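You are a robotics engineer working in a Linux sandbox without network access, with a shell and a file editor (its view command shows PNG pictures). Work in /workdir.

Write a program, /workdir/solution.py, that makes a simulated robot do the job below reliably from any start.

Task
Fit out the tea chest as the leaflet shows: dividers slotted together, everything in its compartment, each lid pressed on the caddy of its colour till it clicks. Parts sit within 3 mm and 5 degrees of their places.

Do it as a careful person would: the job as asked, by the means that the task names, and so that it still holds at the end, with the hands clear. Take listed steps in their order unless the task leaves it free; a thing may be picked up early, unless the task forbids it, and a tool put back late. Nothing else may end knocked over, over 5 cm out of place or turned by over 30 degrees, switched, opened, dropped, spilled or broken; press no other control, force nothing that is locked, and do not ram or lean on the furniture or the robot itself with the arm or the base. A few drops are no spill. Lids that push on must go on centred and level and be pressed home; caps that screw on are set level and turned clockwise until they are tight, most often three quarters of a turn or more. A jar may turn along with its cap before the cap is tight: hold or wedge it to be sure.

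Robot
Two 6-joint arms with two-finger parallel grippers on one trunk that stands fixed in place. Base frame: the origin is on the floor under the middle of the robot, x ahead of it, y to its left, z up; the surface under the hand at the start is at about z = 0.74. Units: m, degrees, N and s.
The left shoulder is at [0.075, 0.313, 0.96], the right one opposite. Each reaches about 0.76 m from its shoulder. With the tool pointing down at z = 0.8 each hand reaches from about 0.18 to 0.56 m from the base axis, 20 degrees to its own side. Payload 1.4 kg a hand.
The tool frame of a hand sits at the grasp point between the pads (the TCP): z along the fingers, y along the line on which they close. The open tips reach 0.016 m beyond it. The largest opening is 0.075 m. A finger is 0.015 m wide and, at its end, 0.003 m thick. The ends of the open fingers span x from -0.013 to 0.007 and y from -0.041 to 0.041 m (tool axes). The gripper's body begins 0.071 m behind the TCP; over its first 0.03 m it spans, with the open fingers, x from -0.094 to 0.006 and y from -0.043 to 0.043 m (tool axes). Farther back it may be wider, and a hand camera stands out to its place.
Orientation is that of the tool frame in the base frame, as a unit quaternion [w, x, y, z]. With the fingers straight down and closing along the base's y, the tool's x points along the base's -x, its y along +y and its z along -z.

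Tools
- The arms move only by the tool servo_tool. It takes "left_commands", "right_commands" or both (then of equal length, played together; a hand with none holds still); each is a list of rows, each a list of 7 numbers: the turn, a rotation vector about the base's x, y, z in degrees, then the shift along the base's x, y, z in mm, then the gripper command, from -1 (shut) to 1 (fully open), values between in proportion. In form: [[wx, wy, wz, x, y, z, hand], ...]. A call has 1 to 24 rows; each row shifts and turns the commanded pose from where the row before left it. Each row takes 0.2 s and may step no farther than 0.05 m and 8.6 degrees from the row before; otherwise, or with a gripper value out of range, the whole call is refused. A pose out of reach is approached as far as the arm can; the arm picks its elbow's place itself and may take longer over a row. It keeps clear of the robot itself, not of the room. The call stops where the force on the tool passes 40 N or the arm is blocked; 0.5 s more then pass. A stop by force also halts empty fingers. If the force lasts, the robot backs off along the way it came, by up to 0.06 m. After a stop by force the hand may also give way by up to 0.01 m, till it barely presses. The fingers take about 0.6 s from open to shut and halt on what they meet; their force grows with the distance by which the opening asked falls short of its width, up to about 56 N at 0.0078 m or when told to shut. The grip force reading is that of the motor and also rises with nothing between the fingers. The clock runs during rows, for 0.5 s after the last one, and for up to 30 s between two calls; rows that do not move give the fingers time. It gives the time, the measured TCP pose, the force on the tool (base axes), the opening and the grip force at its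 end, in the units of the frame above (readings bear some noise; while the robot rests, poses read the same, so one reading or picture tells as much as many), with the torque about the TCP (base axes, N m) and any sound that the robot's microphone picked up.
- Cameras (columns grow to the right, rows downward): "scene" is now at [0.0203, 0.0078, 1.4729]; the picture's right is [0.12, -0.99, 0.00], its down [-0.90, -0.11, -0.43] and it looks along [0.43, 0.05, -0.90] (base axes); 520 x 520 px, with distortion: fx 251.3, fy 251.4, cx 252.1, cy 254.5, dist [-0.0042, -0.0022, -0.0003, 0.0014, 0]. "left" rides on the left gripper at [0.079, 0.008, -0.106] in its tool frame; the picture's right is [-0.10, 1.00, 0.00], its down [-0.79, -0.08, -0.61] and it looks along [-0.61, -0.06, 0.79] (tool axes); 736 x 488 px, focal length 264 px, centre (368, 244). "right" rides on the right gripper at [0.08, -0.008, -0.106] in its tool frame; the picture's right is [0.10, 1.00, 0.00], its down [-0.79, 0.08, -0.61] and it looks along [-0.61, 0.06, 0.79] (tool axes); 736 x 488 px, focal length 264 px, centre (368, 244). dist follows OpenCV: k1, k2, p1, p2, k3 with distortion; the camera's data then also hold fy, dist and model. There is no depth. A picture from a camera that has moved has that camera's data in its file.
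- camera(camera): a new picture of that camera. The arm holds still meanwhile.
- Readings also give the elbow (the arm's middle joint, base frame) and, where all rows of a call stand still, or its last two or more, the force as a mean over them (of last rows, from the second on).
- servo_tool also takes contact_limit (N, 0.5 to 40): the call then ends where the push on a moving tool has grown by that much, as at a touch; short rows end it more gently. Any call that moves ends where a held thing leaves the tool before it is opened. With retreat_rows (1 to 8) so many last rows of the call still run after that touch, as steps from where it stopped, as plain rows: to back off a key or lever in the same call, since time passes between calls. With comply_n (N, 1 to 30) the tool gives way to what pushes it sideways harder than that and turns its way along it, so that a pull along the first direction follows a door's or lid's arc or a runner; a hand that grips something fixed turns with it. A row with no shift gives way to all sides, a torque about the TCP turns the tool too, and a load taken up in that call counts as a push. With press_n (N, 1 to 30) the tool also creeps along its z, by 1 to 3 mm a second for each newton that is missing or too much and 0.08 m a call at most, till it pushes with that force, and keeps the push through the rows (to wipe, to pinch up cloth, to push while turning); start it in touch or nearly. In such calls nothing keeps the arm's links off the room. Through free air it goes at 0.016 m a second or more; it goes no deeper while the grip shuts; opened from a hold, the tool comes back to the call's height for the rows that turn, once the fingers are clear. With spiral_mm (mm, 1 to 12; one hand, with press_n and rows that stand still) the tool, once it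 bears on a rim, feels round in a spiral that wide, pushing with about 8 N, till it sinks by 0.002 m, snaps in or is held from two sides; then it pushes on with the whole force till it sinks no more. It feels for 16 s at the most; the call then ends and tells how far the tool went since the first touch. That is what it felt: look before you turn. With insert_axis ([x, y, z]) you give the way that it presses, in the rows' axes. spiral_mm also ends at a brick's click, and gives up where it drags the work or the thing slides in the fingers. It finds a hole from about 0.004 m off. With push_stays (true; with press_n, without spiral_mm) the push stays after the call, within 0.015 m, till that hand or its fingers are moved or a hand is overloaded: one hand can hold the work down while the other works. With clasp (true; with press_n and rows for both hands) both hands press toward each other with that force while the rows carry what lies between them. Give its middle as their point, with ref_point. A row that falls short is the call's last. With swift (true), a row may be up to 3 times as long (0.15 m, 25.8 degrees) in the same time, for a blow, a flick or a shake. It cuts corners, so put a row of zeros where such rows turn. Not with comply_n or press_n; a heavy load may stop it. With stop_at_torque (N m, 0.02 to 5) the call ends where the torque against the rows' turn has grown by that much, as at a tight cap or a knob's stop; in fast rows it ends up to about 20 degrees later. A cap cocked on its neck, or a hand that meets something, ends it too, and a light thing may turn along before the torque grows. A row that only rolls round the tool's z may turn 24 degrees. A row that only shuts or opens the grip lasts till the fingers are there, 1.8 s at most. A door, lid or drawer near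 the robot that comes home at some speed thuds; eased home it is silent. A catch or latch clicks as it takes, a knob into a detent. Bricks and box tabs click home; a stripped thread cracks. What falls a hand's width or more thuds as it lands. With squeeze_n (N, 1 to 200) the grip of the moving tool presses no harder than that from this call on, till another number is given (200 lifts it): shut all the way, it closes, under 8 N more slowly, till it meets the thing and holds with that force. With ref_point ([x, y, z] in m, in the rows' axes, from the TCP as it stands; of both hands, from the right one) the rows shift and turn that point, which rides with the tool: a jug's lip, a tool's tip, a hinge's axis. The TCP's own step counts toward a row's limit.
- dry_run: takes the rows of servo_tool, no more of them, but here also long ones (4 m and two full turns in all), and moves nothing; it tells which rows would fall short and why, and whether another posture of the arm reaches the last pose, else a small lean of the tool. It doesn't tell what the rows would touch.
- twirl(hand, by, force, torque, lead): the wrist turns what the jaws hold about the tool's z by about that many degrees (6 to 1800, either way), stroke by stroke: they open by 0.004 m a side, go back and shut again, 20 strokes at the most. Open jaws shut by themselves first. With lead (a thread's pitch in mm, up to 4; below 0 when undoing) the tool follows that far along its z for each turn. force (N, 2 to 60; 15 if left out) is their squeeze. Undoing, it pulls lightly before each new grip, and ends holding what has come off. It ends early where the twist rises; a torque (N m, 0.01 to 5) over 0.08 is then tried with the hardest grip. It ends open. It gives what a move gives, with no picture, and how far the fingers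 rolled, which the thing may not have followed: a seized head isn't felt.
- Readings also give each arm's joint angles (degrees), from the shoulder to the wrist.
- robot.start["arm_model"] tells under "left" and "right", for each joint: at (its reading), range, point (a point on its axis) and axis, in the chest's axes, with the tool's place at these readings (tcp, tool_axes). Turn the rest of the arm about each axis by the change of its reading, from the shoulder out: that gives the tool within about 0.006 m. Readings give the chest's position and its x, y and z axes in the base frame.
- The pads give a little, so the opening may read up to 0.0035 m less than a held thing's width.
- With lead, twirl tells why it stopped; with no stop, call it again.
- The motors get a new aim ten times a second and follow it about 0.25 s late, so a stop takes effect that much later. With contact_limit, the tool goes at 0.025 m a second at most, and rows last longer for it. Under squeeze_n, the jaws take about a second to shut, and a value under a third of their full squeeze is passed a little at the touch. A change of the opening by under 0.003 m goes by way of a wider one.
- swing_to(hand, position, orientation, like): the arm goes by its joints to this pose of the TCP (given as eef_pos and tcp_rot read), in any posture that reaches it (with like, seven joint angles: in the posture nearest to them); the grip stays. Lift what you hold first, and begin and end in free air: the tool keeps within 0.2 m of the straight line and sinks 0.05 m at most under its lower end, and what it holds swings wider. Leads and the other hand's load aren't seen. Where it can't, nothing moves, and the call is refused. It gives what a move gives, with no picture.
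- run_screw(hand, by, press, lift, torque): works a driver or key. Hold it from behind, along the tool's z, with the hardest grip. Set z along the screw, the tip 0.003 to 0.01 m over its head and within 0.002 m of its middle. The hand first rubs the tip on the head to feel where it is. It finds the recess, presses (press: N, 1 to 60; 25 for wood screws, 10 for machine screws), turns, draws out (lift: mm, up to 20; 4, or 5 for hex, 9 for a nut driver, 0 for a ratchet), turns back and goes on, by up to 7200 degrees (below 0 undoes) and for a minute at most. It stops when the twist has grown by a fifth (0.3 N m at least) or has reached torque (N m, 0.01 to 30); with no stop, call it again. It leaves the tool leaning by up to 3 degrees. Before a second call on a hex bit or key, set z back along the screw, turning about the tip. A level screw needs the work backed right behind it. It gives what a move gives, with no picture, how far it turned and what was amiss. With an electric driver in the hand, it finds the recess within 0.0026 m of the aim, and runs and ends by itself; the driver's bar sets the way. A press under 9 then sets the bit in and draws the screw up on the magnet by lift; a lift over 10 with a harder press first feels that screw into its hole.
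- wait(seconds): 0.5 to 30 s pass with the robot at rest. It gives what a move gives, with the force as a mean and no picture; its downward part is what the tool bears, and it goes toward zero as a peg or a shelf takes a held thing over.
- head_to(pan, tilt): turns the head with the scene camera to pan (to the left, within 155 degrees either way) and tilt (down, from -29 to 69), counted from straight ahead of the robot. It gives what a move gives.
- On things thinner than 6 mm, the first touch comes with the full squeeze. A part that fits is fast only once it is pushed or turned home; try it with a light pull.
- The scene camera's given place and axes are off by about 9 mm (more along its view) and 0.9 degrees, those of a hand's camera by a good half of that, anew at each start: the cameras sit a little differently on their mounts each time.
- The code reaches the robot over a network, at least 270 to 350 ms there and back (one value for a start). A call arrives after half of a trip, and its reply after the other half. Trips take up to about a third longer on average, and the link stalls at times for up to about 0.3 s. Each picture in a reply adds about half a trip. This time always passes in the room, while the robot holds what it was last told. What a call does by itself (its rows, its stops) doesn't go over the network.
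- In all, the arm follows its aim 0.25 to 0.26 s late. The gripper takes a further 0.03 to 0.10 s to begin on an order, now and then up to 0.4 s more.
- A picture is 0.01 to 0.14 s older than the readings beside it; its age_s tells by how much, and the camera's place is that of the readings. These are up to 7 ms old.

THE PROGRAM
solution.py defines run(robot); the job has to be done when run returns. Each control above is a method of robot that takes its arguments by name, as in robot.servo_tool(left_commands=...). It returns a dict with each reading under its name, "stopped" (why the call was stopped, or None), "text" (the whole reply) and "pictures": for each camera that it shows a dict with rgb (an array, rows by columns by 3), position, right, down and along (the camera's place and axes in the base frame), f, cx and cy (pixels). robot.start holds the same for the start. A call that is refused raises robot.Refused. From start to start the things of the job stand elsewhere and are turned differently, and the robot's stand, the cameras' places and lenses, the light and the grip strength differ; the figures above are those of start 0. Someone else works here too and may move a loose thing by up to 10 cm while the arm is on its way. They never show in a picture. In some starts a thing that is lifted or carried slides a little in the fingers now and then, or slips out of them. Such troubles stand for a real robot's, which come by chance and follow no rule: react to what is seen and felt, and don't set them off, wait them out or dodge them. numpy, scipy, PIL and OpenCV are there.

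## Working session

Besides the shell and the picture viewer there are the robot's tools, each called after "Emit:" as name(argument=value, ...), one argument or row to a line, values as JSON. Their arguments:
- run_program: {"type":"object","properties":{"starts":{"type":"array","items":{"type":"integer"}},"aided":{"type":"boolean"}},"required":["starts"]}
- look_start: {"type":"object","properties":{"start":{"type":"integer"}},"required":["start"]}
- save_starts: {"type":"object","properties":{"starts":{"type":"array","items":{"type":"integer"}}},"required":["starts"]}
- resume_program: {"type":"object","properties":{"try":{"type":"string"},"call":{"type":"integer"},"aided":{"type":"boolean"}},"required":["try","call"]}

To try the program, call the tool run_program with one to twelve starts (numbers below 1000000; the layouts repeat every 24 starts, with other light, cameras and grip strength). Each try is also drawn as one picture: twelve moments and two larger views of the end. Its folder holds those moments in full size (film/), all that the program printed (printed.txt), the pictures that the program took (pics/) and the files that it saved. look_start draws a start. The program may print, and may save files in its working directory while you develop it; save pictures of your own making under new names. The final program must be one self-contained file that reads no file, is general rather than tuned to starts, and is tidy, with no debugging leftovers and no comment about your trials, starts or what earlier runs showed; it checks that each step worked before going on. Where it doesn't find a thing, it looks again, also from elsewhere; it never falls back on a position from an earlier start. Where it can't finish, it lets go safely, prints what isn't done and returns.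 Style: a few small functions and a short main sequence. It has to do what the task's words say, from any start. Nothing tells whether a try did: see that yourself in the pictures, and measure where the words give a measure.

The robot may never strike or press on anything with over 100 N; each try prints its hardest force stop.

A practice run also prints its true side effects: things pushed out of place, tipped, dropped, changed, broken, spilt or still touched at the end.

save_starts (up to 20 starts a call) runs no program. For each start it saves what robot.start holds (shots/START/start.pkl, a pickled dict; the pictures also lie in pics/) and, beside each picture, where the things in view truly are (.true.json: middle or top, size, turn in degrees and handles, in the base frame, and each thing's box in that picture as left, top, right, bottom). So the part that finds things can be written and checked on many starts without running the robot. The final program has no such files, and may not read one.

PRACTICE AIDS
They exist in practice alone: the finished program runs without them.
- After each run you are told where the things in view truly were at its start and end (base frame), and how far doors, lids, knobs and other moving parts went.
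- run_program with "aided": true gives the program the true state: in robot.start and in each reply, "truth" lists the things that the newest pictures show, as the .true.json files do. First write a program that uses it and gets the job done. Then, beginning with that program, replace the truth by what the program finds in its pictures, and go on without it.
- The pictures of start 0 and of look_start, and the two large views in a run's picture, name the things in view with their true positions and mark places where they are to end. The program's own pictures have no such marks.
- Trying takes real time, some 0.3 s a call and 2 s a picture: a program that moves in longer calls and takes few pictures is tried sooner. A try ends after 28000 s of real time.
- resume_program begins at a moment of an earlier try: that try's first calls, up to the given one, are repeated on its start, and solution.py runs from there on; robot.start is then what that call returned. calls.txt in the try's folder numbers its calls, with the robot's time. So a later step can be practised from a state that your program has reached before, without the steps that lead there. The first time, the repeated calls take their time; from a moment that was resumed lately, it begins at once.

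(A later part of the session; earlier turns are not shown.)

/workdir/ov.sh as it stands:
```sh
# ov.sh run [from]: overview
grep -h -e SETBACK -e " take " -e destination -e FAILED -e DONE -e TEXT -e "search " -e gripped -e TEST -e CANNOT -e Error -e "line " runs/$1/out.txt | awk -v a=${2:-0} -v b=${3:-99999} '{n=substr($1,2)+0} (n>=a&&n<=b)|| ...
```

Emit:
run_program(
  starts=[121,122,123,125,128,135,139,164,130,132],
)

```text
start 121: the program ran to its end; ended at 1353 s after 814 calls; force stops 0; side effects: none; picture: runs/033_start121/film.png
truly, at the start (base frame, m): long divider middle [0.488, 0.146, 0.767], turned 0.0 degrees; short divider middle [0.408, 0.188, 0.767], turned 0.0 degrees; short divider middle [0.408, 0.238, 0.767], turned 0.0 degrees; short divider middle [0.408, 0.288, 0.767], turned 0.0 degrees; short divider middle [0.408, 0.338, 0.767], turned 0.0 degrees; green tea caddy middle [0.547, -0.567, 0.77], turned 164.0 degrees; yellow tea caddy middle [0.518, -0.466, 0.778], turned 47.0 degrees; red tea caddy middle [0.722, -0.531, 0.77], turned -148.0 degrees; blue tea caddy middle [0.607, -0.457, 0.778], turned 170.0 degrees; purple tea caddy middle [0.528, -0.339, 0.778], turned -90.0 degrees; honey jar middle [0.655, 0.443, 0.769], turned 116.0 degrees; creamer jar middle [0.306, 0.244, 0.769], turned -64.0 degrees; pink sugar carton middle [0.391, 0.463, 0.769], turned -150.0 degrees; creamer jar middle [0.491, 0.431, 0.769], turned 82.0 degrees; honey jar middle [0.705, 0.34, 0.761], turned -81.0 degrees; green caddy lid middle [0.428, -0.517, 0.754], turned -39.0 degrees
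truly, at the end (base frame, m): long divider middle [0.513, -0.067, 0.767], turned -90.0 degrees; short divider middle [0.513, -0.151, 0.767], turned 0.0 degrees; short divider middle [0.513, 0.018, 0.767], turned 0.0 degrees; short divider middle [0.514, -0.095, 0.767], turned 0.0 degrees; short divider middle [0.514, -0.039, 0.767], turned 0.0 degrees; green tea caddy middle [0.542, 0.044, 0.778], turned -126.0 degrees; yellow tea caddy middle [0.542, -0.01, 0.778], turned 100.0 degrees; red tea caddy middle [0.542, -0.067, 0.778], turned -116.0 degrees; blue tea caddy middle [0.542, -0.123, 0.778], turned -128.0 degrees; purple tea caddy middle [0.542, -0.178, 0.778], turned -36.0 degrees; honey jar middle [0.486, -0.18, 0.777], turned 33.0 degrees; creamer jar middle [0.486, -0.124, 0.777], turned 170.0 degrees; pink sugar carton middle [0.486, -0.066, 0.777], turned 90.0 degrees; creamer jar middle [0.486, -0.009, 0.777], turned 17.0 degrees; honey jar middle [0.486, 0.045, 0.777], turned 39.0 degrees; green caddy lid middle [0.542, 0.044, 0.806], turned 83.0 degrees
Setback: the blue caddy is not where it was.
Setback: the white jar has slipped out.
Setback: the white jar is not to be seen.

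start 122: the program ran to its end; ended at 1335 s after 794 calls; force stops 0; side effects: none; picture: runs/033_start122/film.png
truly, at the start (base frame, m): long divider middle [0.488, 0.096, 0.767], turned 0.0 degrees; short divider middle [0.408, 0.138, 0.767], turned 0.0 degrees; short divider middle [0.408, 0.188, 0.767], turned 0.0 degrees; short divider middle [0.408, 0.238, 0.767], turned 0.0 degrees; short divider middle [0.408, 0.288, 0.767], turned 0.0 degrees; green tea caddy middle [0.813, -0.375, 0.77], turned 15.0 degrees; yellow tea caddy middle [0.34, -0.569, 0.776], turned 164.0 degrees; red tea caddy middle [0.596, -0.628, 0.77], turned 170.0 degrees; blue tea caddy middle [0.6, -0.347, 0.778], turned -90.0 degrees; purple tea caddy middle [0.675, -0.549, 0.77], turned -159.0 degrees; honey jar middle [0.507, 0.347, 0.769], turned -115.0 degrees; creamer jar middle [0.613, 0.313, 0.777], turned -157.0 degrees; pink sugar carton middle [0.531, 0.198, 0.777], turned 65.0 degrees; creamer jar middle [0.415, 0.415, 0.769], turned 89.0 degrees; honey jar middle [0.707, 0.327, 0.769], turned -56.0 degrees; green caddy lid middle [0.315, -0.37, 0.753], turned 169.0 degrees
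truly, at the end (base frame, m): long divider middle [0.515, -0.116, 0.767], turned 91.0 degrees; short divider middle [0.516, -0.2, 0.767], turned 1.0 degrees; short divider middle [0.516, -0.144, 0.767], turned 0.0 degrees; short divider middle [0.515, -0.032, 0.767], turned 1.0 degrees; short divider middle [0.515, -0.088, 0.767], turned 1.0 degrees; green tea caddy middle [0.542, -0.004, 0.778], turned 117.0 degrees; yellow tea caddy middle [0.543, -0.059, 0.778], turned -94.0 degrees; red tea caddy middle [0.544, -0.114, 0.778], turned -105.0 degrees; blue tea caddy middle [0.545, -0.173, 0.778], turned -41.0 degrees; purple tea caddy middle [0.545, -0.227, 0.778], turned -54.0 degrees; honey jar middle [0.489, -0.227, 0.777], turned 166.0 degrees; creamer jar middle [0.488, -0.173, 0.777], turned 148.0 degrees; pink sugar carton middle [0.488, -0.117, 0.777], turned 0.0 degrees; creamer jar middle [0.487, -0.059, 0.777], turned -40.0 degrees; honey jar middle [0.486, -0.003, 0.777], turned -94.0 degrees; green caddy lid middle [0.542, -0.004, 0.806], turned -110.0 degrees
Setback: the green caddy has slipped out.

start 123: the program ran to its end; ended at 1341 s after 808 calls; force stops 0; side effects: none; picture: runs/033_start123/film.png
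truly, at the start (base frame, m): long divider middle [0.488, 0.246, 0.767], turned 0.0 degrees; short divider middle [0.408, 0.288, 0.767], turned 0.0 degrees; short divider middle [0.408, 0.338, 0.767], turned 0.0 degrees; short divider middle [0.408, 0.388, 0.767], turned 0.0 degrees; short divider middle [0.408, 0.438, 0.767], turned 0.0 degrees; green tea caddy middle [0.614, -0.34, 0.778], turned -122.0 degrees; yellow tea caddy middle [0.614, -0.481, 0.77], turned -59.0 degrees; red tea caddy middle [0.518, -0.337, 0.778], turned -7.0 degrees; blue tea caddy middle [0.773, -0.362, 0.77], turned 75.0 degrees; purple tea caddy middle [0.305, -0.218, 0.77], turned 155.0 degrees; honey jar middle [0.501, 0.524, 0.769], turned -33.0 degrees; creamer jar middle [0.53, 0.432, 0.777], turned -15.0 degrees; pink sugar carton middle [0.671, 0.439, 0.773], turned -97.0 degrees; creamer jar middle [0.57, 0.345, 0.777], turned -144.0 degrees; honey jar middle [0.394, 0.539, 0.769], turned 171.0 degrees; green caddy lid middle [0.424, -0.341, 0.756], turned -130.0 degrees
truly, at the end (base frame, m): long divider middle [0.514, 0.032, 0.767], turned -90.0 degrees; short divider middle [0.515, -0.052, 0.767], turned 0.0 degrees; short divider middle [0.515, 0.004, 0.767], turned 0.0 degrees; short divider middle [0.514, 0.06, 0.767], turned 0.0 degrees; short divider middle [0.514, 0.116, 0.767], turned 1.0 degrees; green tea caddy middle [0.542, 0.145, 0.778], turned -58.0 degrees; yellow tea caddy middle [0.543, 0.089, 0.778], turned -1.0 degrees; red tea caddy middle [0.543, 0.032, 0.778], turned 36.0 degrees; blue tea caddy middle [0.543, -0.024, 0.778], turned 127.0 degrees; purple tea caddy middle [0.543, -0.08, 0.778], turned 147.0 degrees; honey jar middle [0.487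, -0.08, 0.777], turned -44.0 degrees; creamer jar middle [0.487, -0.024, 0.777], turned -80.0 degrees; pink sugar carton middle [0.487, 0.032, 0.777], turned -89.0 degrees; creamer jar middle [0.486, 0.087, 0.777], turned 170.0 degrees; honey jar middle [0.485, 0.144, 0.777], turned 178.0 degrees; green caddy lid middle [0.542, 0.145, 0.806], turned -1.0 degrees
Setback: the green caddy is not where it was.
Setback: the amber jar has slipped out.
Setback: the amber jar has slipped out.

start 125: the program ran to its end; ended at 1321 s after 782 calls; force stops 0; side effects: none; picture: runs/033_start125/film.png
truly, at the start (base frame, m): long divider middle [0.488, 0.346, 0.767], turned 0.0 degrees; short divider middle [0.408, 0.388, 0.767], turned 0.0 degrees; short divider middle [0.408, 0.438, 0.767], turned 0.0 degrees; short divider middle [0.408, 0.488, 0.767], turned 0.0 degrees; short divider middle [0.408, 0.538, 0.767], turned 0.0 degrees; green tea caddy middle [0.597, -0.282, 0.778], turned 75.0 degrees; yellow tea caddy middle [0.617, -0.388, 0.77], turned -6.0 degrees; red tea caddy middle [0.724, -0.317, 0.77], turned -52.0 degrees; blue tea caddy middle [0.787, -0.172, 0.77], turned -126.0 degrees; purple tea caddy middle [0.368, 0.172, 0.77], turned 99.0 degrees; honey jar middle [0.51, 0.491, 0.777], turned -24.0 degrees; creamer jar middle [0.625, 0.489, 0.777], turned -67.0 degrees; pink sugar carton middle [0.641, 0.623, 0.769], turned 132.0 degrees; creamer jar middle [0.489, 0.627, 0.769], turned -9.0 degrees; honey jar middle [0.562, 0.629, 0.761], turned -1.0 degrees; green caddy lid middle [0.476, -0.301, 0.756], turned -33.0 degrees
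truly, at the end (base frame, m): long divider middle [0.512, 0.133, 0.767], turned -90.0 degrees; short divider middle [0.513, 0.049, 0.767], turned 0.0 degrees; short divider middle [0.513, 0.105, 0.767], turned 0.0 degrees; short divider middle [0.512, 0.161, 0.767], turned 0.0 degrees; short divider middle [0.512, 0.217, 0.767], turned 0.0 degrees; green tea caddy middle [0.541, 0.246, 0.778], turned 142.0 degrees; yellow tea caddy middle [0.54, 0.189, 0.778], turned 33.0 degrees; red tea caddy middle [0.539, 0.134, 0.778], turned -6.0 degrees; blue tea caddy middle [0.541, 0.077, 0.778], turned -80.0 degrees; purple tea caddy middle [0.542, 0.022, 0.778], turned 88.0 degrees; honey jar middle [0.486, 0.02, 0.777], turned -84.0 degrees; creamer jar middle [0.485, 0.187, 0.777], turned -134.0 degrees; pink sugar carton middle [0.485, 0.133, 0.777], turned 90.0 degrees; creamer jar middle [0.483, 0.076, 0.777], turned -88.0 degrees; honey jar middle [0.484, 0.246, 0.777], turned 8.0 degrees; green caddy lid middle [0.541, 0.246, 0.806], turned 86.0 degrees
Setback: the yellow caddy is not where it was.

start 128: the program ran to its end; ended at 1156 s after 708 calls; force stops 0; side effects: none; picture: runs/033_start128/film.png
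truly, at the start (base frame, m): long divider middle [0.488, 0.096, 0.767], turned 0.0 degrees; short divider middle [0.408, 0.138, 0.767], turned 0.0 degrees; short divider middle [0.408, 0.188, 0.767], turned 0.0 degrees; short divider middle [0.408, 0.238, 0.767], turned 0.0 degrees; short divider middle [0.408, 0.288, 0.767], turned 0.0 degrees; green tea caddy middle [0.505, -0.491, 0.778], turned 92.0 degrees; yellow tea caddy middle [0.804, -0.436, 0.77], turned 28.0 degrees; red tea caddy middle [0.468, -0.602, 0.77], turned -23.0 degrees; blue tea caddy middle [0.679, -0.513, 0.77], turned 98.0 degrees; purple tea caddy middle [0.606, -0.538, 0.778], turned 24.0 degrees; honey jar middle [0.662, -0.143, 0.769], turned -97.0 degrees; creamer jar middle [0.606, 0.364, 0.769], turned 170.0 degrees; pink sugar carton middle [0.684, 0.373, 0.769], turned 150.0 degrees; creamer jar middle [0.485, 0.364, 0.769], turned -86.0 degrees; honey jar middle [0.302, 0.179, 0.769], turned -179.0 degrees; green caddy lid middle [0.59, -0.65, 0.748], turned -169.0 degrees
truly, at the end (base frame, m): long divider middle [0.513, -0.117, 0.767], turned 90.0 degrees; short divider middle [0.513, -0.201, 0.767], turned 0.0 degrees; short divider middle [0.512, -0.145, 0.767], turned 0.0 degrees; short divider middle [0.513, -0.033, 0.767], turned 0.0 degrees; short divider middle [0.513, -0.088, 0.767], turned 0.0 degrees; green tea caddy middle [0.542, -0.005, 0.778], turned 146.0 degrees; yellow tea caddy middle [0.541, -0.06, 0.778], turned 144.0 degrees; red tea caddy middle [0.541, -0.117, 0.778], turned 68.0 degrees; blue tea caddy middle [0.542, -0.174, 0.778], turned 152.0 degrees; purple tea caddy middle [0.541, -0.23, 0.778], turned 78.0 degrees; honey jar middle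 [0.485, -0.005, 0.777], turned -73.0 degrees; creamer jar middle [0.485, -0.06, 0.777], turned 114.0 degrees; pink sugar carton middle [0.485, -0.117, 0.777], turned 0.0 degrees; creamer jar middle [0.483, -0.173, 0.777], turned -150.0 degrees; honey jar middle [0.485, -0.229, 0.777], turned 129.0 degrees; green caddy lid middle [0.542, -0.005, 0.806], turned -96.0 degrees
Setback: the purple caddy is not where it was.

start 135: the program ran to its end; ended at 1228 s after 729 calls; force stops 0; side effects: none; picture: runs/033_start135/film.png
truly, at the start (base frame, m): long divider middle [0.488, 0.096, 0.767], turned 0.0 degrees; short divider middle [0.408, 0.138, 0.767], turned 0.0 degrees; short divider middle [0.408, 0.188, 0.767], turned 0.0 degrees; short divider middle [0.408, 0.238, 0.767], turned 0.0 degrees; short divider middle [0.408, 0.288, 0.767], turned 0.0 degrees; green tea caddy middle [0.6, -0.432, 0.778], turned -90.0 degrees; yellow tea caddy middle [0.521, -0.61, 0.77], turned 87.0 degrees; red tea caddy middle [0.611, -0.552, 0.778], turned 124.0 degrees; blue tea caddy middle [0.525, -0.513, 0.778], turned 121.0 degrees; purple tea caddy middle [0.775, -0.535, 0.77], turned -116.0 degrees; honey jar middle [0.718, 0.272, 0.769], turned -174.0 degrees; creamer jar middle [0.629, 0.383, 0.761], turned 178.0 degrees; pink sugar carton middle [0.455, 0.379, 0.769], turned 88.0 degrees; creamer jar middle [0.384, 0.414, 0.769], turned 176.0 degrees; honey jar middle [0.309, 0.308, 0.772], turned -2.0 degrees; green caddy lid middle [0.4, -0.573, 0.753], turned -167.0 degrees
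truly, at the end (base frame, m): long divider middle [0.512, -0.117, 0.767], turned 90.0 degrees; short divider middle [0.513, -0.201, 0.767], turned 0.0 degrees; short divider middle [0.513, -0.145, 0.767], turned 0.0 degrees; short divider middle [0.513, -0.033, 0.767], turned 0.0 degrees; short divider middle [0.513, -0.089, 0.767], turned 0.0 degrees; green tea caddy middle [0.54, -0.004, 0.778], turned -40.0 degrees; yellow tea caddy middle [0.54, -0.062, 0.778], turned -176.0 degrees; red tea caddy middle [0.54, -0.119, 0.778], turned -159.0 degrees; blue tea caddy middle [0.541, -0.174, 0.778], turned -153.0 degrees; purple tea caddy middle [0.54, -0.229, 0.778], turned 12.0 degrees; honey jar middle [0.485, -0.005, 0.777], turned 119.0 degrees; creamer jar middle [0.484, -0.061, 0.777], turned -51.0 degrees; pink sugar carton middle [0.486, -0.117, 0.777], turned 90.0 degrees; creamer jar middle [0.485, -0.173, 0.777], turned 53.0 degrees; honey jar middle [0.484, -0.229, 0.777], turned 73.0 degrees; green caddy lid middle [0.54, -0.004, 0.806], turned -53.0 degrees
Setback: the yellow caddy is not where it was.
Setback: the red lid has not clicked.

start 139: the program ran to its end; ended at 1657 s after 970 calls; force stops 0; side effects: none; picture: runs/033_start139/film.png
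truly, at the start (base frame, m): long divider middle [0.538, 0.096, 0.767], turned 0.0 degrees; short divider middle [0.458, 0.138, 0.767], turned 0.0 degrees; short divider middle [0.458, 0.188, 0.767], turned 0.0 degrees; short divider middle [0.458, 0.238, 0.767], turned 0.0 degrees; short divider middle [0.458, 0.288, 0.767], turned 0.0 degrees; green tea caddy middle [0.414, -0.577, 0.774], turned 22.0 degrees; yellow tea caddy middle [0.706, -0.607, 0.77], turned -57.0 degrees; red tea caddy middle [0.797, -0.386, 0.77], turned 7.0 degrees; blue tea caddy middle [0.52, -0.641, 0.77], turned -16.0 degrees; purple tea caddy middle [0.368, -0.46, 0.775], turned 79.0 degrees; honey jar middle [0.671, 0.285, 0.777], turned 96.0 degrees; creamer jar middle [0.732, 0.183, 0.769], turned -160.0 degrees; pink sugar carton middle [0.568, 0.201, 0.777], turned -20.0 degrees; creamer jar middle [0.54, 0.398, 0.769], turned 168.0 degrees; honey jar middle [0.728, 0.391, 0.769], turned 114.0 degrees; green caddy lid middle [0.511, -0.54, 0.756], turned 22.0 degrees
truly, at the end (base frame, m): long divider middle [0.564, -0.117, 0.767], turned 90.0 degrees; short divider middle [0.563, -0.201, 0.767], turned 0.0 degrees; short divider middle [0.563, -0.146, 0.767], turned 0.0 degrees; short divider middle [0.563, -0.033, 0.767], turned 0.0 degrees; short divider middle [0.563, -0.089, 0.767], turned 0.0 degrees; green tea caddy middle [0.591, -0.005, 0.778], turned 116.0 degrees; yellow tea caddy middle [0.592, -0.061, 0.778], turned -29.0 degrees; red tea caddy middle [0.592, -0.117, 0.778], turned 10.0 degrees; blue tea caddy middle [0.591, -0.173, 0.778], turned 65.0 degrees; purple tea caddy middle [0.591, -0.23, 0.778], turned -121.0 degrees; honey jar middle [0.535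, -0.229, 0.777], turned 30.0 degrees; creamer jar middle [0.535, -0.062, 0.777], turned 176.0 degrees; pink sugar carton middle [0.536, -0.116, 0.777], turned -90.0 degrees; creamer jar middle [0.536, -0.173, 0.777], turned 132.0 degrees; honey jar middle [0.535, -0.006, 0.777], turned 70.0 degrees; green caddy lid middle [0.591, -0.005, 0.806], turned 94.0 degrees
Setback: the blue caddy is not where it was.
Setback: the yellow lid has not clicked.
Setback: the purple lid has not clicked.

start 164: the program ran to its end; ended at 1478 s after 934 calls; force stops 0; side effects: none; picture: runs/033_start164/film.png
truly, at the start (base frame, m): long divider middle [0.538, 0.196, 0.767], turned 0.0 degrees; short divider middle [0.458, 0.238, 0.767], turned 0.0 degrees; short divider middle [0.458, 0.288, 0.767], turned 0.0 degrees; short divider middle [0.458, 0.338, 0.767], turned 0.0 degrees; short divider middle [0.458, 0.388, 0.767], turned 0.0 degrees; green tea caddy middle [0.366, -0.355, 0.775], turned 164.0 degrees; yellow tea caddy middle [0.432, -0.453, 0.778], turned -78.0 degrees; red tea caddy middle [0.681, -0.431, 0.778], turned -150.0 degrees; blue tea caddy middle [0.76, -0.324, 0.77], turned -70.0 degrees; purple tea caddy middle [0.578, -0.289, 0.778], turned -90.0 degrees; honey jar middle [0.581, 0.274, 0.777], turned 89.0 degrees; creamer jar middle [0.772, 0.296, 0.769], turned -65.0 degrees; pink sugar carton middle [0.454, 0.483, 0.769], turned 4.0 degrees; creamer jar middle [0.63, 0.499, 0.769], turned -64.0 degrees; honey jar middle [0.732, 0.438, 0.769], turned -4.0 degrees; green caddy lid middle [0.567, -0.394, 0.756], turned -98.0 degrees
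truly, at the end (base frame, m): long divider middle [0.564, -0.02, 0.767], turned -90.0 degrees; short divider middle [0.564, 0.008, 0.767], turned 0.0 degrees; short divider middle [0.564, -0.048, 0.767], turned 0.0 degrees; short divider middle [0.564, -0.104, 0.767], turned 0.0 degrees; short divider middle [0.564, 0.064, 0.767], turned 0.0 degrees; green tea caddy middle [0.592, 0.091, 0.778], turned -49.0 degrees; yellow tea caddy middle [0.592, 0.035, 0.778], turned -31.0 degrees; red tea caddy middle [0.593, -0.021, 0.778], turned -146.0 degrees; blue tea caddy middle [0.591, -0.077, 0.778], turned -79.0 degrees; purple tea caddy middle [0.594, -0.133, 0.778], turned -50.0 degrees; honey jar middle [0.536, -0.132, 0.777], turned 39.0 degrees; creamer jar middle [0.537, 0.036, 0.777], turned -157.0 degrees; pink sugar carton middle [0.535, -0.02, 0.777], turned 0.0 degrees; creamer jar middle [0.537, -0.075, 0.777], turned -119.0 degrees; honey jar middle [0.537, 0.092, 0.777], turned -66.0 degrees; green caddy lid middle [0.592, 0.091, 0.806], turned -67.0 degrees
Setback: something holds the right hand up.
Setback: something holds the right hand up.
Setback: the green lid is not where it was.
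Setback: the yellow lid has not clicked.

start 130: the program ran to its end; ended at 1471 s after 873 calls; force stops 1, the hardest at 40 N; side effects: lid yellow on the floor; picture: runs/033_start130/film.png
truly, at the start (base frame, m): long divider middle [0.488, 0.246, 0.767], turned 0.0 degrees; short divider middle [0.408, 0.288, 0.767], turned 0.0 degrees; short divider middle [0.408, 0.338, 0.767], turned 0.0 degrees; short divider middle [0.408, 0.388, 0.767], turned 0.0 degrees; short divider middle [0.408, 0.438, 0.767], turned 0.0 degrees; green tea caddy middle [0.78, -0.297, 0.77], turned -122.0 degrees; yellow tea caddy middle [0.528, -0.325, 0.778], turned -90.0 degrees; red tea caddy middle [0.491, -0.46, 0.77], turned 38.0 degrees; blue tea caddy middle [0.6, -0.197, 0.778], turned -90.0 degrees; purple tea caddy middle [0.654, -0.455, 0.77], turned 93.0 degrees; honey jar middle [0.681, 0.331, 0.769], turned -55.0 degrees; creamer jar middle [0.433, 0.577, 0.769], turned -134.0 degrees; pink sugar carton middle [0.736, 0.5, 0.769], turned 2.0 degrees; creamer jar middle [0.697, 0.407, 0.769], turned 175.0 degrees; honey jar middle [0.553, 0.537, 0.769], turned -30.0 degrees; green caddy lid middle [0.405, -0.373, 0.756], turned -38.0 degrees
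truly, at the end (base frame, m): long divider middle [0.515, 0.033, 0.767], turned -90.0 degrees; short divider middle [0.514, -0.051, 0.767], turned 0.0 degrees; short divider middle [0.514, 0.004, 0.767], turned 0.0 degrees; short divider middle [0.514, 0.061, 0.767], turned 0.0 degrees; short divider middle [0.514, 0.116, 0.767], turned 0.0 degrees; green tea caddy middle [0.541, 0.145, 0.778], turned -56.0 degrees; yellow tea caddy middle [0.542, 0.089, 0.778], turned -54.0 degrees; red tea caddy middle [0.541, 0.034, 0.778], turned 103.0 degrees; blue tea caddy middle [0.542, -0.023, 0.778], turned -54.0 degrees; purple tea caddy middle [0.542, -0.08, 0.778], turned 142.0 degrees; honey jar middle [0.486, 0.145, 0.777], turned -89.0 degrees; creamer jar middle [0.486, -0.025, 0.777], turned 75.0 degrees; pink sugar carton middle [0.486, 0.032, 0.777], turned 0.0 degrees; creamer jar middle [0.487, 0.088, 0.777], turned 119.0 degrees; honey jar middle [0.486, -0.08, 0.777], turned -102.0 degrees; green caddy lid middle [0.541, 0.145, 0.806], turned 98.0 degrees
Setback: the right arm fell short: stopped in row 1 (right hand): the force on the tool passed its limit at 40 N (the readings are from after the stop); the commanded pose is now the measured one.
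Setback: the yellow lid is not where it was.
Setback: the yellow lid is not to be seen.
Setback: the yellow lid is not to be seen.
Setback: the yellow lid is not to be seen.
Setback: the yellow lid is not to be seen.
Setback: the yellow lid is not to be seen.
Setback: no yellow lid is within reach.
Setback: no yellow lid is within reach.
Setback: no yellow lid is within reach.
Setback: no yellow lid is within reach.
Setback: no yellow lid is within reach.
Setback: no yellow lid is within reach.
Setback: the white jar has slipped out.
Setback: no yellow lid is within reach.
Setback: no yellow lid is within reach.
Setback: no yellow lid is within reach.
Not done: the yellow lid at y = 56 mm.

start 132: the program ran to its end; ended at 1287 s after 750 calls; force stops 0; side effects: none; picture: runs/033_start132/film.png
truly, at the start (base frame, m): long divider middle [0.488, 0.146, 0.767], turned 0.0 degrees; short divider middle [0.408, 0.188, 0.767], turned 0.0 degrees; short divider middle [0.408, 0.238, 0.767], turned 0.0 degrees; short divider middle [0.408, 0.288, 0.767], turned 0.0 degrees; short divider middle [0.408, 0.338, 0.767], turned 0.0 degrees; green tea caddy middle [0.67, -0.458, 0.77], turned 7.0 degrees; yellow tea caddy middle [0.573, -0.558, 0.77], turned -88.0 degrees; red tea caddy middle [0.785, -0.42, 0.77], turned -59.0 degrees; blue tea caddy middle [0.6, -0.297, 0.778], turned -90.0 degrees; purple tea caddy middle [0.528, -0.339, 0.778], turned -90.0 degrees; honey jar middle [0.664, 0.228, 0.773], turned -64.0 degrees; creamer jar middle [0.513, 0.225, 0.777], turned -9.0 degrees; pink sugar carton middle [0.418, 0.413, 0.769], turned -141.0 degrees; creamer jar middle [0.673, 0.426, 0.769], turned -109.0 degrees; honey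 jar middle [0.511, 0.344, 0.777], turned -90.0 degrees; green caddy lid middle [0.322, -0.498, 0.753], turned -174.0 degrees
truly, at the end (base frame, m): long divider middle [0.515, -0.067, 0.767], turned 90.0 degrees; short divider middle [0.515, -0.151, 0.767], turned 0.0 degrees; short divider middle [0.515, 0.017, 0.767], turned 0.0 degrees; short divider middle [0.514, -0.095, 0.767], turned 0.0 degrees; short divider middle [0.514, -0.038, 0.767], turned 0.0 degrees; green tea caddy middle [0.542, 0.044, 0.778], turned 66.0 degrees; yellow tea caddy middle [0.543, -0.011, 0.778], turned -31.0 degrees; red tea caddy middle [0.543, -0.067, 0.778], turned -36.0 degrees; blue tea caddy middle [0.544, -0.124, 0.778], turned -40.0 degrees; purple tea caddy middle [0.543, -0.178, 0.778], turned -33.0 degrees; honey jar middle [0.485, 0.045, 0.777], turned -97.0 degrees; creamer jar middle [0.487, -0.124, 0.777], turned -40.0 degrees; pink sugar carton middle [0.488, -0.068, 0.777], turned 180.0 degrees; creamer jar middle [0.486, -0.011, 0.777], turned -173.0 degrees; honey jar middle [0.488, -0.179, 0.777], turned -156.0 degrees; green caddy lid middle [0.542, 0.044, 0.806], turned -21.0 degrees
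Setback: the white jar has caught on an edge.
```

```bash
cd /workdir; ls runs | tail -12; sh ov.sh 033_start130 | tail -70 | cut -c1-200
```

```text
032_start115
032_start140
033_start121
033_start122
033_start123
033_start125
033_start128
033_start130
033_start132
033_start135
033_start139
033_start164
[524] SETBACK the yellow lid is not to be seen
[524] SETBACK no yellow lid is within reach
[524] FAILED yellow lid at y = 56 mm 8 False
[526] take red lid right 7 tilt 29 30 at [456 -196 746 -0 0 -2]
[530] gripped red lid 47 [0 0 -0 0 -0 0]
[530] destination True [549 33 797 -0 -0 33] tilt 30 margin 20
[545] TEXT heard: snap
[563] take red closed caddy left 2 tilt 30 30 at [547 30 746 -0 0 31]
[571] gripped red closed caddy 47 [0 0 -0 0 0 0]
[583] DONE red closed caddy at y = 0 mm 2 0
[583] SETBACK no yellow lid is within reach
[583] FAILED yellow lid at y = 56 mm 9 False
[586] take blue lid left 6 tilt 29 30 at [328 -24 739 0 0 -21]
[591] gripped blue lid 46 [0 0 -0 -0 0 0]
[591] destination True [549 -23 797 -0 -0 -38] tilt 30 margin 26
[601] TEXT heard: snap
[611] DONE blue closed caddy at y = -56 mm 1 0
[611] SETBACK no yellow lid is within reach
[611] FAILED yellow lid at y = 56 mm 10 False
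[615] take purple lid right 4 tilt 24 25 at [625 -320 745 -0 0 12]
[622] gripped purple lid 47 [1 0 1 -0 -0 0]
[622] destination True [549 -80 796 -0 0 55] tilt 24 margin 37
[631] TEXT heard: snap
[644] DONE purple closed caddy at y = -112 mm 1 0
[644] SETBACK no yellow lid is within reach
[644] FAILED yellow lid at y = 56 mm 11 False
[648] take pink carton left 21 tilt 64 65 at [743 500 738 0 0 91 ]
[653] gripped pink carton 46 [0 0 1 0 -0 0]
[653] destination False [386 -33 740 -0 -0 -30 ] tilt 65 margin 30
[662] take pink carton left 4 tilt 14 15 at [387 -33 739 0 0 -29]
[666] gripped pink carton 46 [-1 -1 0 0 0 0]
[666] destination True [493 32 747 0 -0 0] tilt 15 margin 28
[690] take pink carton right 7 tilt 25 25 at [493 33 747 0 -0 0]
[694] gripped pink carton 46 [-0 -1 -2 -0 0 -0]
[707] DONE pink carton at y = 0 mm 3 1
[707] SETBACK no yellow lid is within reach
[707] FAILED yellow lid at y = 56 mm 12 False
[735] search amber jar [561 538 739 -0 0 19]
[737] take amber jar left 3 tilt 29 30 at [561 536 739 0 0 18 ]
[743] gripped amber jar 40 [-0 0 -1 0 0 0]
[743] destination True [493 -79 748 -0 -0 -42] tilt 29 margin 37
[760] DONE amber jar at y = -112 mm 1 0
[760] SETBACK no yellow lid is within reach
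[760] FAILED yellow lid at y = 56 mm 13 False
[764] take white jar left 7 tilt 34 35 at [439 581 741 -0 0 13]
[768] gripped white jar 40 [-0 -0 -2 0 0 0]
[768] destination True [493 -23 747 -0 0 -52 ] tilt 35 margin 63
[769] TEXT stopped in row 8 (left hand): the held thing left the tool; the commanded pose is now the measured one
[769] SETBACK the white jar has slipped out
[777] search white jar [455 584 741 0 -0 -1]
[779] take white jar left 12 tilt 34 35 at [454 585 740 -0 0 -0]
[783] gripped white jar 40 [-1 -0 -1 -0 0 -0]
[783] destination True [493 -23 747 -0 0 -52 ] tilt 34 margin 62
[803] take white jar right 6 tilt 30 30 at [493 -21 747 0 0 -53]
[809] gripped white jar 40 [0 0 0 -0 -0 -0]
[820] DONE white jar at y = -56 mm 3 1
[820] SETBACK no yellow lid is within reach
[820] FAILED yellow lid at y = 56 mm 14 False
[824] take white jar left 12 tilt 45 45 at [704 407 738 0 -0 10 ]
[828] gripped white jar 39 [2 0 0 -0 -0 -0]
[828] destination True [492 88 747 0 0 -44] tilt 45 margin 57
[840] DONE white jar at y = 56 mm 1 1
[840] SETBACK no yellow lid is within reach
[840] FAILED yellow lid at y = 56 mm 15 False
[844] take amber jar left 9 tilt 39 40 at [689 331 738 0 0 3]
[850] gripped amber jar 39 [0 0 1 -0 -0 -0]
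[850] destination True [493 143 747 -0 0 -35] tilt 39 margin 57
[862] DONE amber jar at y = 112 mm 1 0
[862] SETBACK no yellow lid is within reach
[862] FAILED yellow lid at y = 56 mm 16 False
```

```bash
cd /workdir; sh ov.sh 033_start130 | grep -n -i -E "yellow|stopped" | head -30 | cut -c1-220; cat lg.sh; cat dy.py | head -30
```

```text
28:[279] take yellow caddy right 12 tilt 39 40 at [537 -325 746 -1 -0 -36]
29:[283] gripped yellow caddy 44 [-0 -0 -0 0 0 -0]
31:[303] DONE yellow caddy at y = 56 mm 1 0
54:[442] take yellow lid right 13 tilt 47 40 at [330 -349 741 -2 -10 -4]
55:[451] TEXT stopped in row 1 (right hand): the force on the tool passed its limit at 40 N (the readings are from after the stop); t
56:[451] SETBACK the right arm fell short: stopped in row 1 (right hand): the force on the tool passed its limit at 40 N (the reading
58:[455] SETBACK the yellow lid is not where it was
59:[461] search yellow lid None
60:[461] SETBACK the yellow lid is not to be seen
61:[487] search yellow lid None
62:[487] SETBACK the yellow lid is not to be seen
63:[492] search yellow lid None
64:[492] SETBACK the yellow lid is not to be seen
65:[519] search yellow lid None
66:[519] SETBACK the yellow lid is not to be seen
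67:[524] search yellow lid None
68:[524] SETBACK the yellow lid is not to be seen
69:[524] SETBACK no yellow lid is within reach
70:[524] FAILED yellow lid at y = 56 mm 8 False
78:[583] SETBACK no yellow lid is within reach
79:[583] FAILED yellow lid at y = 56 mm 9 False
85:[611] SETBACK no yellow lid is within reach
86:[611] FAILED yellow lid at y = 56 mm 10 False
92:[644] SETBACK no yellow lid is within reach
93:[644] FAILED yellow lid at y = 56 mm 11 False
103:[707] SETBACK no yellow lid is within reach
104:[707] FAILED yellow lid at y = 56 mm 12 False
110:[760] SETBACK no yellow lid is within reach
111:[760] FAILED yellow lid at y = 56 mm 13 False
115:[769] TEXT stopped in row 8 (left hand): the held thing left the tool; the commanded pose is now the measured one
# lg.sh run from-call to-call
awk -v a=$2 -v b=$3 '{n=substr($1,2)+0} n>=a&&n<=b' runs/$1/out.txt | grep -v -e examine -e fingers -e ' survey ' -e nudge | sed -E "s/  +/ /g; s/\[ /[/g" | cut -c1-${W:-210}
import pickle,sys,numpy as np
np.set_printoptions(precision=1,suppress=True,linewidth=170)
f=open(f'runs/{sys.argv[1]}/log.pkl','rb'); h=sys.argv[2]; a,b=map(int,sys.argv[3:5])
for k in range(b+1):
    n,kw,r=pickle.load(f)
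    if k<a: continue
    if n=='camera': print(k,n,np.array(r['pictures'][kw['camera']]['position'])*1000, r.get(h+'_eef_pos')); continue
    c=kw.get(h+'_commands')
    print(k,'t',r['clock'],len(c) if c else None,np.sum(c,0)[:6] if c else '',np.array(r[h+'_eef_pos'])*1000,np.array(r[h+'_joint angles']),r[h+'_force'])
```

```bash
cd /workdir; wc -l src/*.py; cat src/i_skills.py
```

```text
  168 src/a_geometry.py
  180 src/b_shapes.py
  319 src/c_vision.py
  295 src/d_arm.py
  152 src/e_survey.py
  176 src/f_detect.py
  163 src/g_plan.py
  263 src/h_bench.py
  231 src/i_skills.py
  156 src/z_main.py
 2103 total


# ---------------------------------------------------------------- taking and placing

def take(bench, arm, plan):
    """Looks at the thing from above and from close by, and grips it."""
    thing = plan.thing
    arm.set_grip(FULL_OPENING)
    arm.travel(arm.lookout(plan.taking(arm)[2]))
    bench.sight(arm, thing, 8, 4)
    cost, way, grasp = plan.taking(arm)
    LOG('take', thing, arm.name, cost, 'tilt', 180 - lean_of(grasp), 180 - lean_of(way), 'at', untwist(thing.pose))
    if np.isinf(cost):
        raise Setback(f"the {arm.name} hand cannot get at the {thing}")
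    thing.pose = grasp @ inv(way)
    arm.tried.append(grasp)
    width = thing.size[pinched_axis(thing.pose, grasp)]
    opening = width + bench.gap_at(thing.pose)
    tips = apply(grasp, finger_sections(opening)[:, 0].reshape(-1, 3))[:, Z].min()
    above = shift(z=2 * thing.middle()[Z, 3] - thing.bottom(thing.pose) + 9 - tips)
    arm.set_grip(opening)
    if norm(step_between(arm.tool, grasp)[3:]) > 15:
        arm.travel(above @ grasp)
    else:
        arm.slide(above @ grasp)
    bench.sight(arm, thing, 3, 2)
    grasp = thing.pose @ way
    arm.settle(above @ grasp, bench.gap_at(thing.pose) / 7, 5)
    arm.slide(grasp, 8)
    arm.settle(grasp, 1.5, 3)
    if norm(place_of(grasp) - place_of(arm.tool)) > 6:
        raise Setback(f"the fingers do not get round the {thing}")
    arm.grip_now(0)
    LOG('gripped', thing, arm.opening, step_between(grasp, arm.tool))
    if not width * .93 - 1.8 < arm.opening < width + 2.5:
        arm.grip_now(opening)
        raise thing.lose("was missed")
    thing.stowed, thing.taken_at = False, thing.pose
    arm.grasp, arm.goes_left = arm.tool, 4 if "divider" in thing.kind else 2
    arm.load = thing, twist(untwist(inv(arm.tool) @ grasp) * IN_PLANE) @ inv(way)


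def let_go(bench, arm, stowed=False):
    """Opens the fingers as far as there is room, and draws the hand up."""
    thing, arm.load = arm.load[0], None
    thing.stowed = stowed
    arm.grip_now(thing.size[pinched_axis(thing.pose, arm.tool)] + bench.gap_at(thing.pose))
    arm.rise()


def put_down(bench, arm, pose):
    """Puts the load on the table."""
    thing = arm.load[0]
    for _ in range(3):
        arm.travel(arm.holding(shift(z=25) @ pose))
        arm.settle(arm.holding(shift(z=23) @ pose), .6 if "divider" in thing.kind else 3)
        arm.lean(arm.holding(shift(z=-2.5) @ pose), 5)
        if thing.bottom(thing.pose) < thing.bottom(pose) + 6:
            break
    let_go(bench, arm)
    thing.pose = shift(*(place_of(thing.pose) - place_of(pose))[:2]) @ pose


def rake_in(arm, start, lid):
    """Sweeps the load round the far side of a lid, which draws the lid nearer."""
    push = unit((place_of(lid.pose) - place_of(start)) * [1, 1, 0])
    arm.travel(arm.holding(shift(z=22) @ start))
    arm.settle(arm.holding(shift(z=20) @ start), 2)
    arm.slide(arm.holding(start), 8)
    arm.settle(arm.holding(start), 2, 3)
    arm.slide(arm.holding(shift(*48 * push - 8 * arm.inward(lid.pose)) @ start), 5)
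    lid.pose = shift(*38 * push) @ lid.pose


class Placing:
    """An arm bringing its load to its seat in the chest."""

    def __init__(self, bench, arm, slot, pose):
        """Of the turns that the load may have in its place, the seat has that of the pose."""
        self.bench, self.arm, self.slot = bench, arm, slot
        bench.assign(slot, arm.load[0])
        heading = heading_of(inv(bench.chest.pose @ slot.place) @ pose)
        self.heading = heading if slot.part.round else 90 * round(heading / 90)

    @property
    def thing(self):
        return self.slot.part

    @property
    def seat(self):
        return self.bench.chest.pose @ self.slot.place @ turn(Z, self.heading)

    def at(self, offset):
        """The tool pose at which the load is off its seat by the offset."""
        return self.arm.holding(self.seat @ offset)

    def over(self, height):
        return self.at(shift(z=height))

    def offset(self):
        return inv(self.seat) @ self.thing.pose

    def heights(self):
        """How high both ends of the load's foot are over the seat."""
        return apply(self.offset(), np.outer((-.5, .5), (self.thing.size[X], 0, 0)))[:, Z]

    def approach(self):
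        """Carries the load over its seat, and looks at both. Gives the picture."""
        self.arm.travel(self.arm.lookout(self.over(0)))
        view = self.bench.measure(self.arm)
        lowest = self.over(RELEASE_HEIGHT * self.thing.tall)
        if np.isinf(tool_costs(self.bench, self.arm, self.thing, self.seat, lowest[None], 1)[0]):
            raise Setback(f"the {self.thing} has shifted in the fingers")
        return view

    def watcher(self):
        """Brings the other hand's camera to where it sees the load from the side, and the chest."""
        watcher, holder = self.bench.other(self.arm), hand_solids(self.arm.tool, self.arm.opening)
        points = np.vstack([self.thing.corners(), self.bench.chest.corners()])
        tools = vantages(watcher, self.bench.chest)
        eyes = place_of(tools @ watcher.mount)
        rays = apply(inv(self.thing.middle(self.seat @ shift(z=DEPTH))), eyes)
        room = distances(apply(tools, hand_points(FULL_OPENING)[::2]), holder + self.thing.solids()).min(1)
        merits = 400 * in_sight(watcher, tools, points).mean(1) + 250 * np.minimum(abs(unit(rays)[:, Y]), .7)
        merits -= norm(rays) + 1e3 * (room < 60) + 100 * watcher.staleness(tools)
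        for joints in (self.arm.joints, self.arm.joints_for(self.over(0))[0]):
            merits -= 200 * ramp(arm_gap(watcher.side, watcher.joints_for(tools)[0], joints), ARM_GAP + 5, ARM_GAP - 30)
        best = np.argsort(-merits)[:40]
        watcher.tried.append(tools[max(best, key=lambda k: merits[k] - 400 * hidden(eyes[k], points, holder).mean())])
        watcher.set_grip(FULL_OPENING)
        watcher.travel(watcher.tried[-1])
        return watcher

    def enter(self, watcher):
        """Lines a divider up over its grooves and dips it, aiming a little aside if it is caught."""
        outward = unit(apply(inv(self.seat), shoulder(self.arm.side))[:2] * -1)
        aim = first = outward * [-.8, 0]
        for _ in range(8):
            self.arm.slide(self.at(shift(*aim, DEPTH + 8)), 8)
            self.bench.measure(self.arm, watcher)
            LOG('hover', untwist(self.offset()), self.heights() - DEPTH)
            self.arm.settle(self.at(shift(*aim, DEPTH + 6)), .5, 9)
            LOG('aimed', untwist(inv(shift(*aim)) @ self.offset()), aim[0], aim[1], aim[1])
            self.arm.lean(self.at(shift(*aim, DEPTH - 14)), 7)
            self.bench.measure(self.arm, watcher)
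            LOG('entered', untwist(self.offset()), self.heights() - DEPTH)
            if self.heights().max() < DEPTH - 6:
                return
            aim = np.clip(aim - .3 * self.offset()[:2, 3].clip(-2, 2), first - 1.2, first + 1.2)
        raise Setback(f"the {self.thing} does not find its grooves")

    def slot_in(self):
        """Enters a divider in its grooves, pushes it home, and looks at it once it is let go."""
        bench, arm, watcher = self.bench, self.arm, self.watcher()
        self.enter(watcher)
        for _ in range(3):
            arm.lean(self.over(-3), 3)
            bench.measure(arm, watcher)
            LOG('down', untwist(self.offset()), self.heights())
            if not 3 < self.heights().max() < DEPTH - 6:
                break
        if self.heights().max() > 6:
            raise Setback(f"the {self.thing} does not go down")
        let_go(bench, arm)
        view = bench.look_at_chest(watcher)
        fit = Fit(view, self.thing.edges, self.seat, self.thing.middle(self.seat), (.5, .1, 3, .1, 2, .1),
                  bench.screens(view, self.thing))
        SHOW(view, fit, 'seated')
        self.thing.pose = fit.pose
        LOG('seated', untwist(self.offset()), self.heights(), fit.quality, fit.shown)
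        if not fit.found():
            raise self.thing.lose("is not in its grooves")
        if self.heights().max() > 2.5:
            raise Setback(f"the {self.thing} has not gone home")
        self.thing.pose, self.thing.stowed = self.seat, True

    def lower_in(self):
        """Lowers a caddy, a jar or the carton into its compartment."""
        self.arm.slide(self.over(DEPTH + 7))
        self.bench.measure(self.arm)
        self.arm.settle(self.over(DEPTH + 4))
        self.arm.lean(self.over(DEPTH - 20), 4)
        if self.heights().mean() > DEPTH - 11:
            raise Setback(f"the {self.thing} has caught on an edge")

    def press_on(self, view):
        """Sets a lid on its caddy, and presses it till it clicks."""
        bench, arm, caddy = self.bench, self.arm, self.bench.part("caddy", self.thing.colour)

        def on_caddy(height):
            return self.at(shift(*place_of(inv(self.seat) @ caddy.pose)[:2], height))

        bench.check(view, caddy)
        arm.slide(on_caddy(18))
        bench.measure(arm)
        arm.settle(on_caddy(14), .5)
        TRUTH('over', bench, self.thing)
        arm.clicked = False
        with contextlib.suppress(Setback):
            arm.lean(on_caddy(1), 2)
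            LOG('on caddy', untwist(self.offset()))
            TRUTH('on', bench, self.thing)
            for force in (6, 12, 17, 22):
                on_rim = force > 6 and self.heights().mean() > 4.5
                if not (arm.clicked or on_rim):
                    arm.press(force)
                    LOG('pressed', untwist(self.offset()))
        if not (arm.clicked and arm.load):
            raise Setback(f"the {self.thing} has not clicked")
        bench.join(self.slot, arm)
        arm.press(2)
        bench.measure_standing(arm)

    def set_down(self):
        """Centres the load just over its seat, lets it go, and looks where it has come to rest."""
        bench, arm, aim = self.bench, self.arm, self.arm.allowances[self.thing.kind]
        arm.slide(self.at(shift(*aim, RELEASE_HEIGHT + 1)), 8)
        if self.heights().mean() < 18:
            with contextlib.suppress(Setback):
                bench.look_at_chest(arm)
                arm.settle(self.at(shift(*aim, RELEASE_HEIGHT)), .5)
        LOG('release', arm.load and untwist(self.offset()), aim)
        if not arm.load or self.heights().mean() > 8:
            raise Setback(f"the {self.thing} has not come down to its seat")
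        let_go(bench, arm, stowed=True)
        released = self.offset()[:2, 3]
        self.thing.pose = self.seat @ shift(*released)
        if bench.check(bench.look_at_chest(arm), self.thing):
            arm.allowances[self.thing.kind] = np.clip(aim + .25 * (released - self.offset()[:2, 3] - aim), -2, 2)
        else:
            bench.review()
```

```bash
cd /workdir; W=220 sh lg.sh 033_start130 434 460; ls runs/033_start130 | head -20; ls runs/033_start130/pics | head -5; cat runs/033_start130/printed.txt | tail
```

```text
[436 p148 t698] release [0.57 -0.35 2.2 -0.07 0.12 0.13] [0.73 -0.31]
[438 p148 t701] move left 4 miss [0.47 0.33 0.59 0. -0. 0. ] F [-0.8, 0.1, -1.2]
[439 p149 t701] chest left [0.62 0.77 -0.52 -0.06 -0.19 0.07] q 0.92 shown 0.62
[439 p149 t701] standing green closed caddy [27.04 112.21 7.87 0.06 0.05 -48.64] q 0.75 0.56 shown 0.64
[439 p149 t701] TRUTH stowed green closed caddy [27.04 112.21 7.87 0.06 0.05 -48.64] []
[439 p149 t701] DONE green closed caddy at y = 112 mm 3 0.99
[439 p149 t701] PLAN [('yellow lid', 'left', 26.6), ('yellow lid', 'right', 13.0)]
[440 p149 t706] move left 18 miss [-0.12 -1.12 1.93 -0.2 -0.63 0.42] F [2.4, -0.6, 0.6]
[441 p149 t710] move right 12 miss [1.77 0.77 -0.61 -0.08 0.35 0.59] F [0.1, 0.4, 0.8]
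[442 p150 t710] sight yellow lid [5.43 1.5 0.57 -4.92 0.68 7.47] q 0.71 0.67 shown 1.00
[442 p150 t710] take yellow lid right 13.26 tilt 47.60 40.00 at [330.35 -349.36 741.26 -2.42 -10.61 -4.64]
[444 p150 t719] move right 31 miss [-1.52 0.16 0.52 -0.3 -0.24 -0.08] F [-1.0, -0.4, 3.4]
[445 p151 t719] sight yellow lid [-2.57 0.49 3.15 2.65 -0.71 0.72] q 0.88 0.48 shown 1.00
[447 p151 t722] move right 4 miss [-1.95 -0.91 0.29 -0.03 0.73 -0.2 ] F [-1.7, 1.7, 7.3]
[451 p151 t726] TEXT stopped in row 1 (right hand): the force on the tool passed its limit at 40 N (the readings are from after the stop); the commanded pose is now the measured one
[451 p151 t726] SETBACK the right arm fell short: stopped in row 1 (right hand): the force on the tool passed its limit at 40 N (the readings are from after the stop); the commanded pose is now the measured one
[452 p151 t729] move right 10 miss [-1.08 0.8 0. 0.23 0.11 0.07] F [0.1, -0.4, -1.1]
[452 p151 t729] PLAN [('yellow lid', 'left', 25.8), ('yellow lid', 'right', 13.2)]
[453 p151 t735] TEXT heard: thud, thud, thud
[454 p151 t736] move right 24 miss [-0.18 0.35 -1.05 0.26 -0.05 0.24] F [-0.1, -0.6, 1.9]
[455 p152 t736] sight yellow lid [-18.14 7.2 -1.62 0.21 11.24 -0.98] q 0.09 0.00 shown 1.00
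[455 p152 t736] SETBACK the yellow lid is not where it was
[456 p152 t740] move right 12 miss [-0.26 1.72 1.99 -0.11 -0.14 0.13] F [1.3, -2.4, 0.3]
[457 p152 t743] move right 7 miss [0.18 -0.38 -2.07 0. 0.3 0.06] F [0.1, -0.1, 0.5]
[459 p153 t745] move right 6 miss [-1.98 -0.95 -0.04 0.09 0.4 -0.18] F [0.5, -0.2, -0.9]
calls.txt
f026.jpg
f027.jpg
f029.jpg
f031.jpg
f032.jpg
f033.jpg
f034.jpg
f036.jpg
f037.jpg
f038.jpg
f039.jpg
f040.jpg
f041.jpg
f042.jpg
f043.jpg
f044.jpg
f045.jpg
f046.jpg
f047.jpg
000_left.json
000_left.png
000_right.json
000_right.png
000_scene.json
Setback: no yellow lid is within reach.
Setback: no yellow lid is within reach.
Setback: no yellow lid is within reach.
Setback: no yellow lid is within reach.
Setback: no yellow lid is within reach.
Setback: the white jar has slipped out.
Setback: no yellow lid is within reach.
Setback: no yellow lid is within reach.
Setback: no yellow lid is within reach.
Not done: the yellow lid at y = 56 mm.
```

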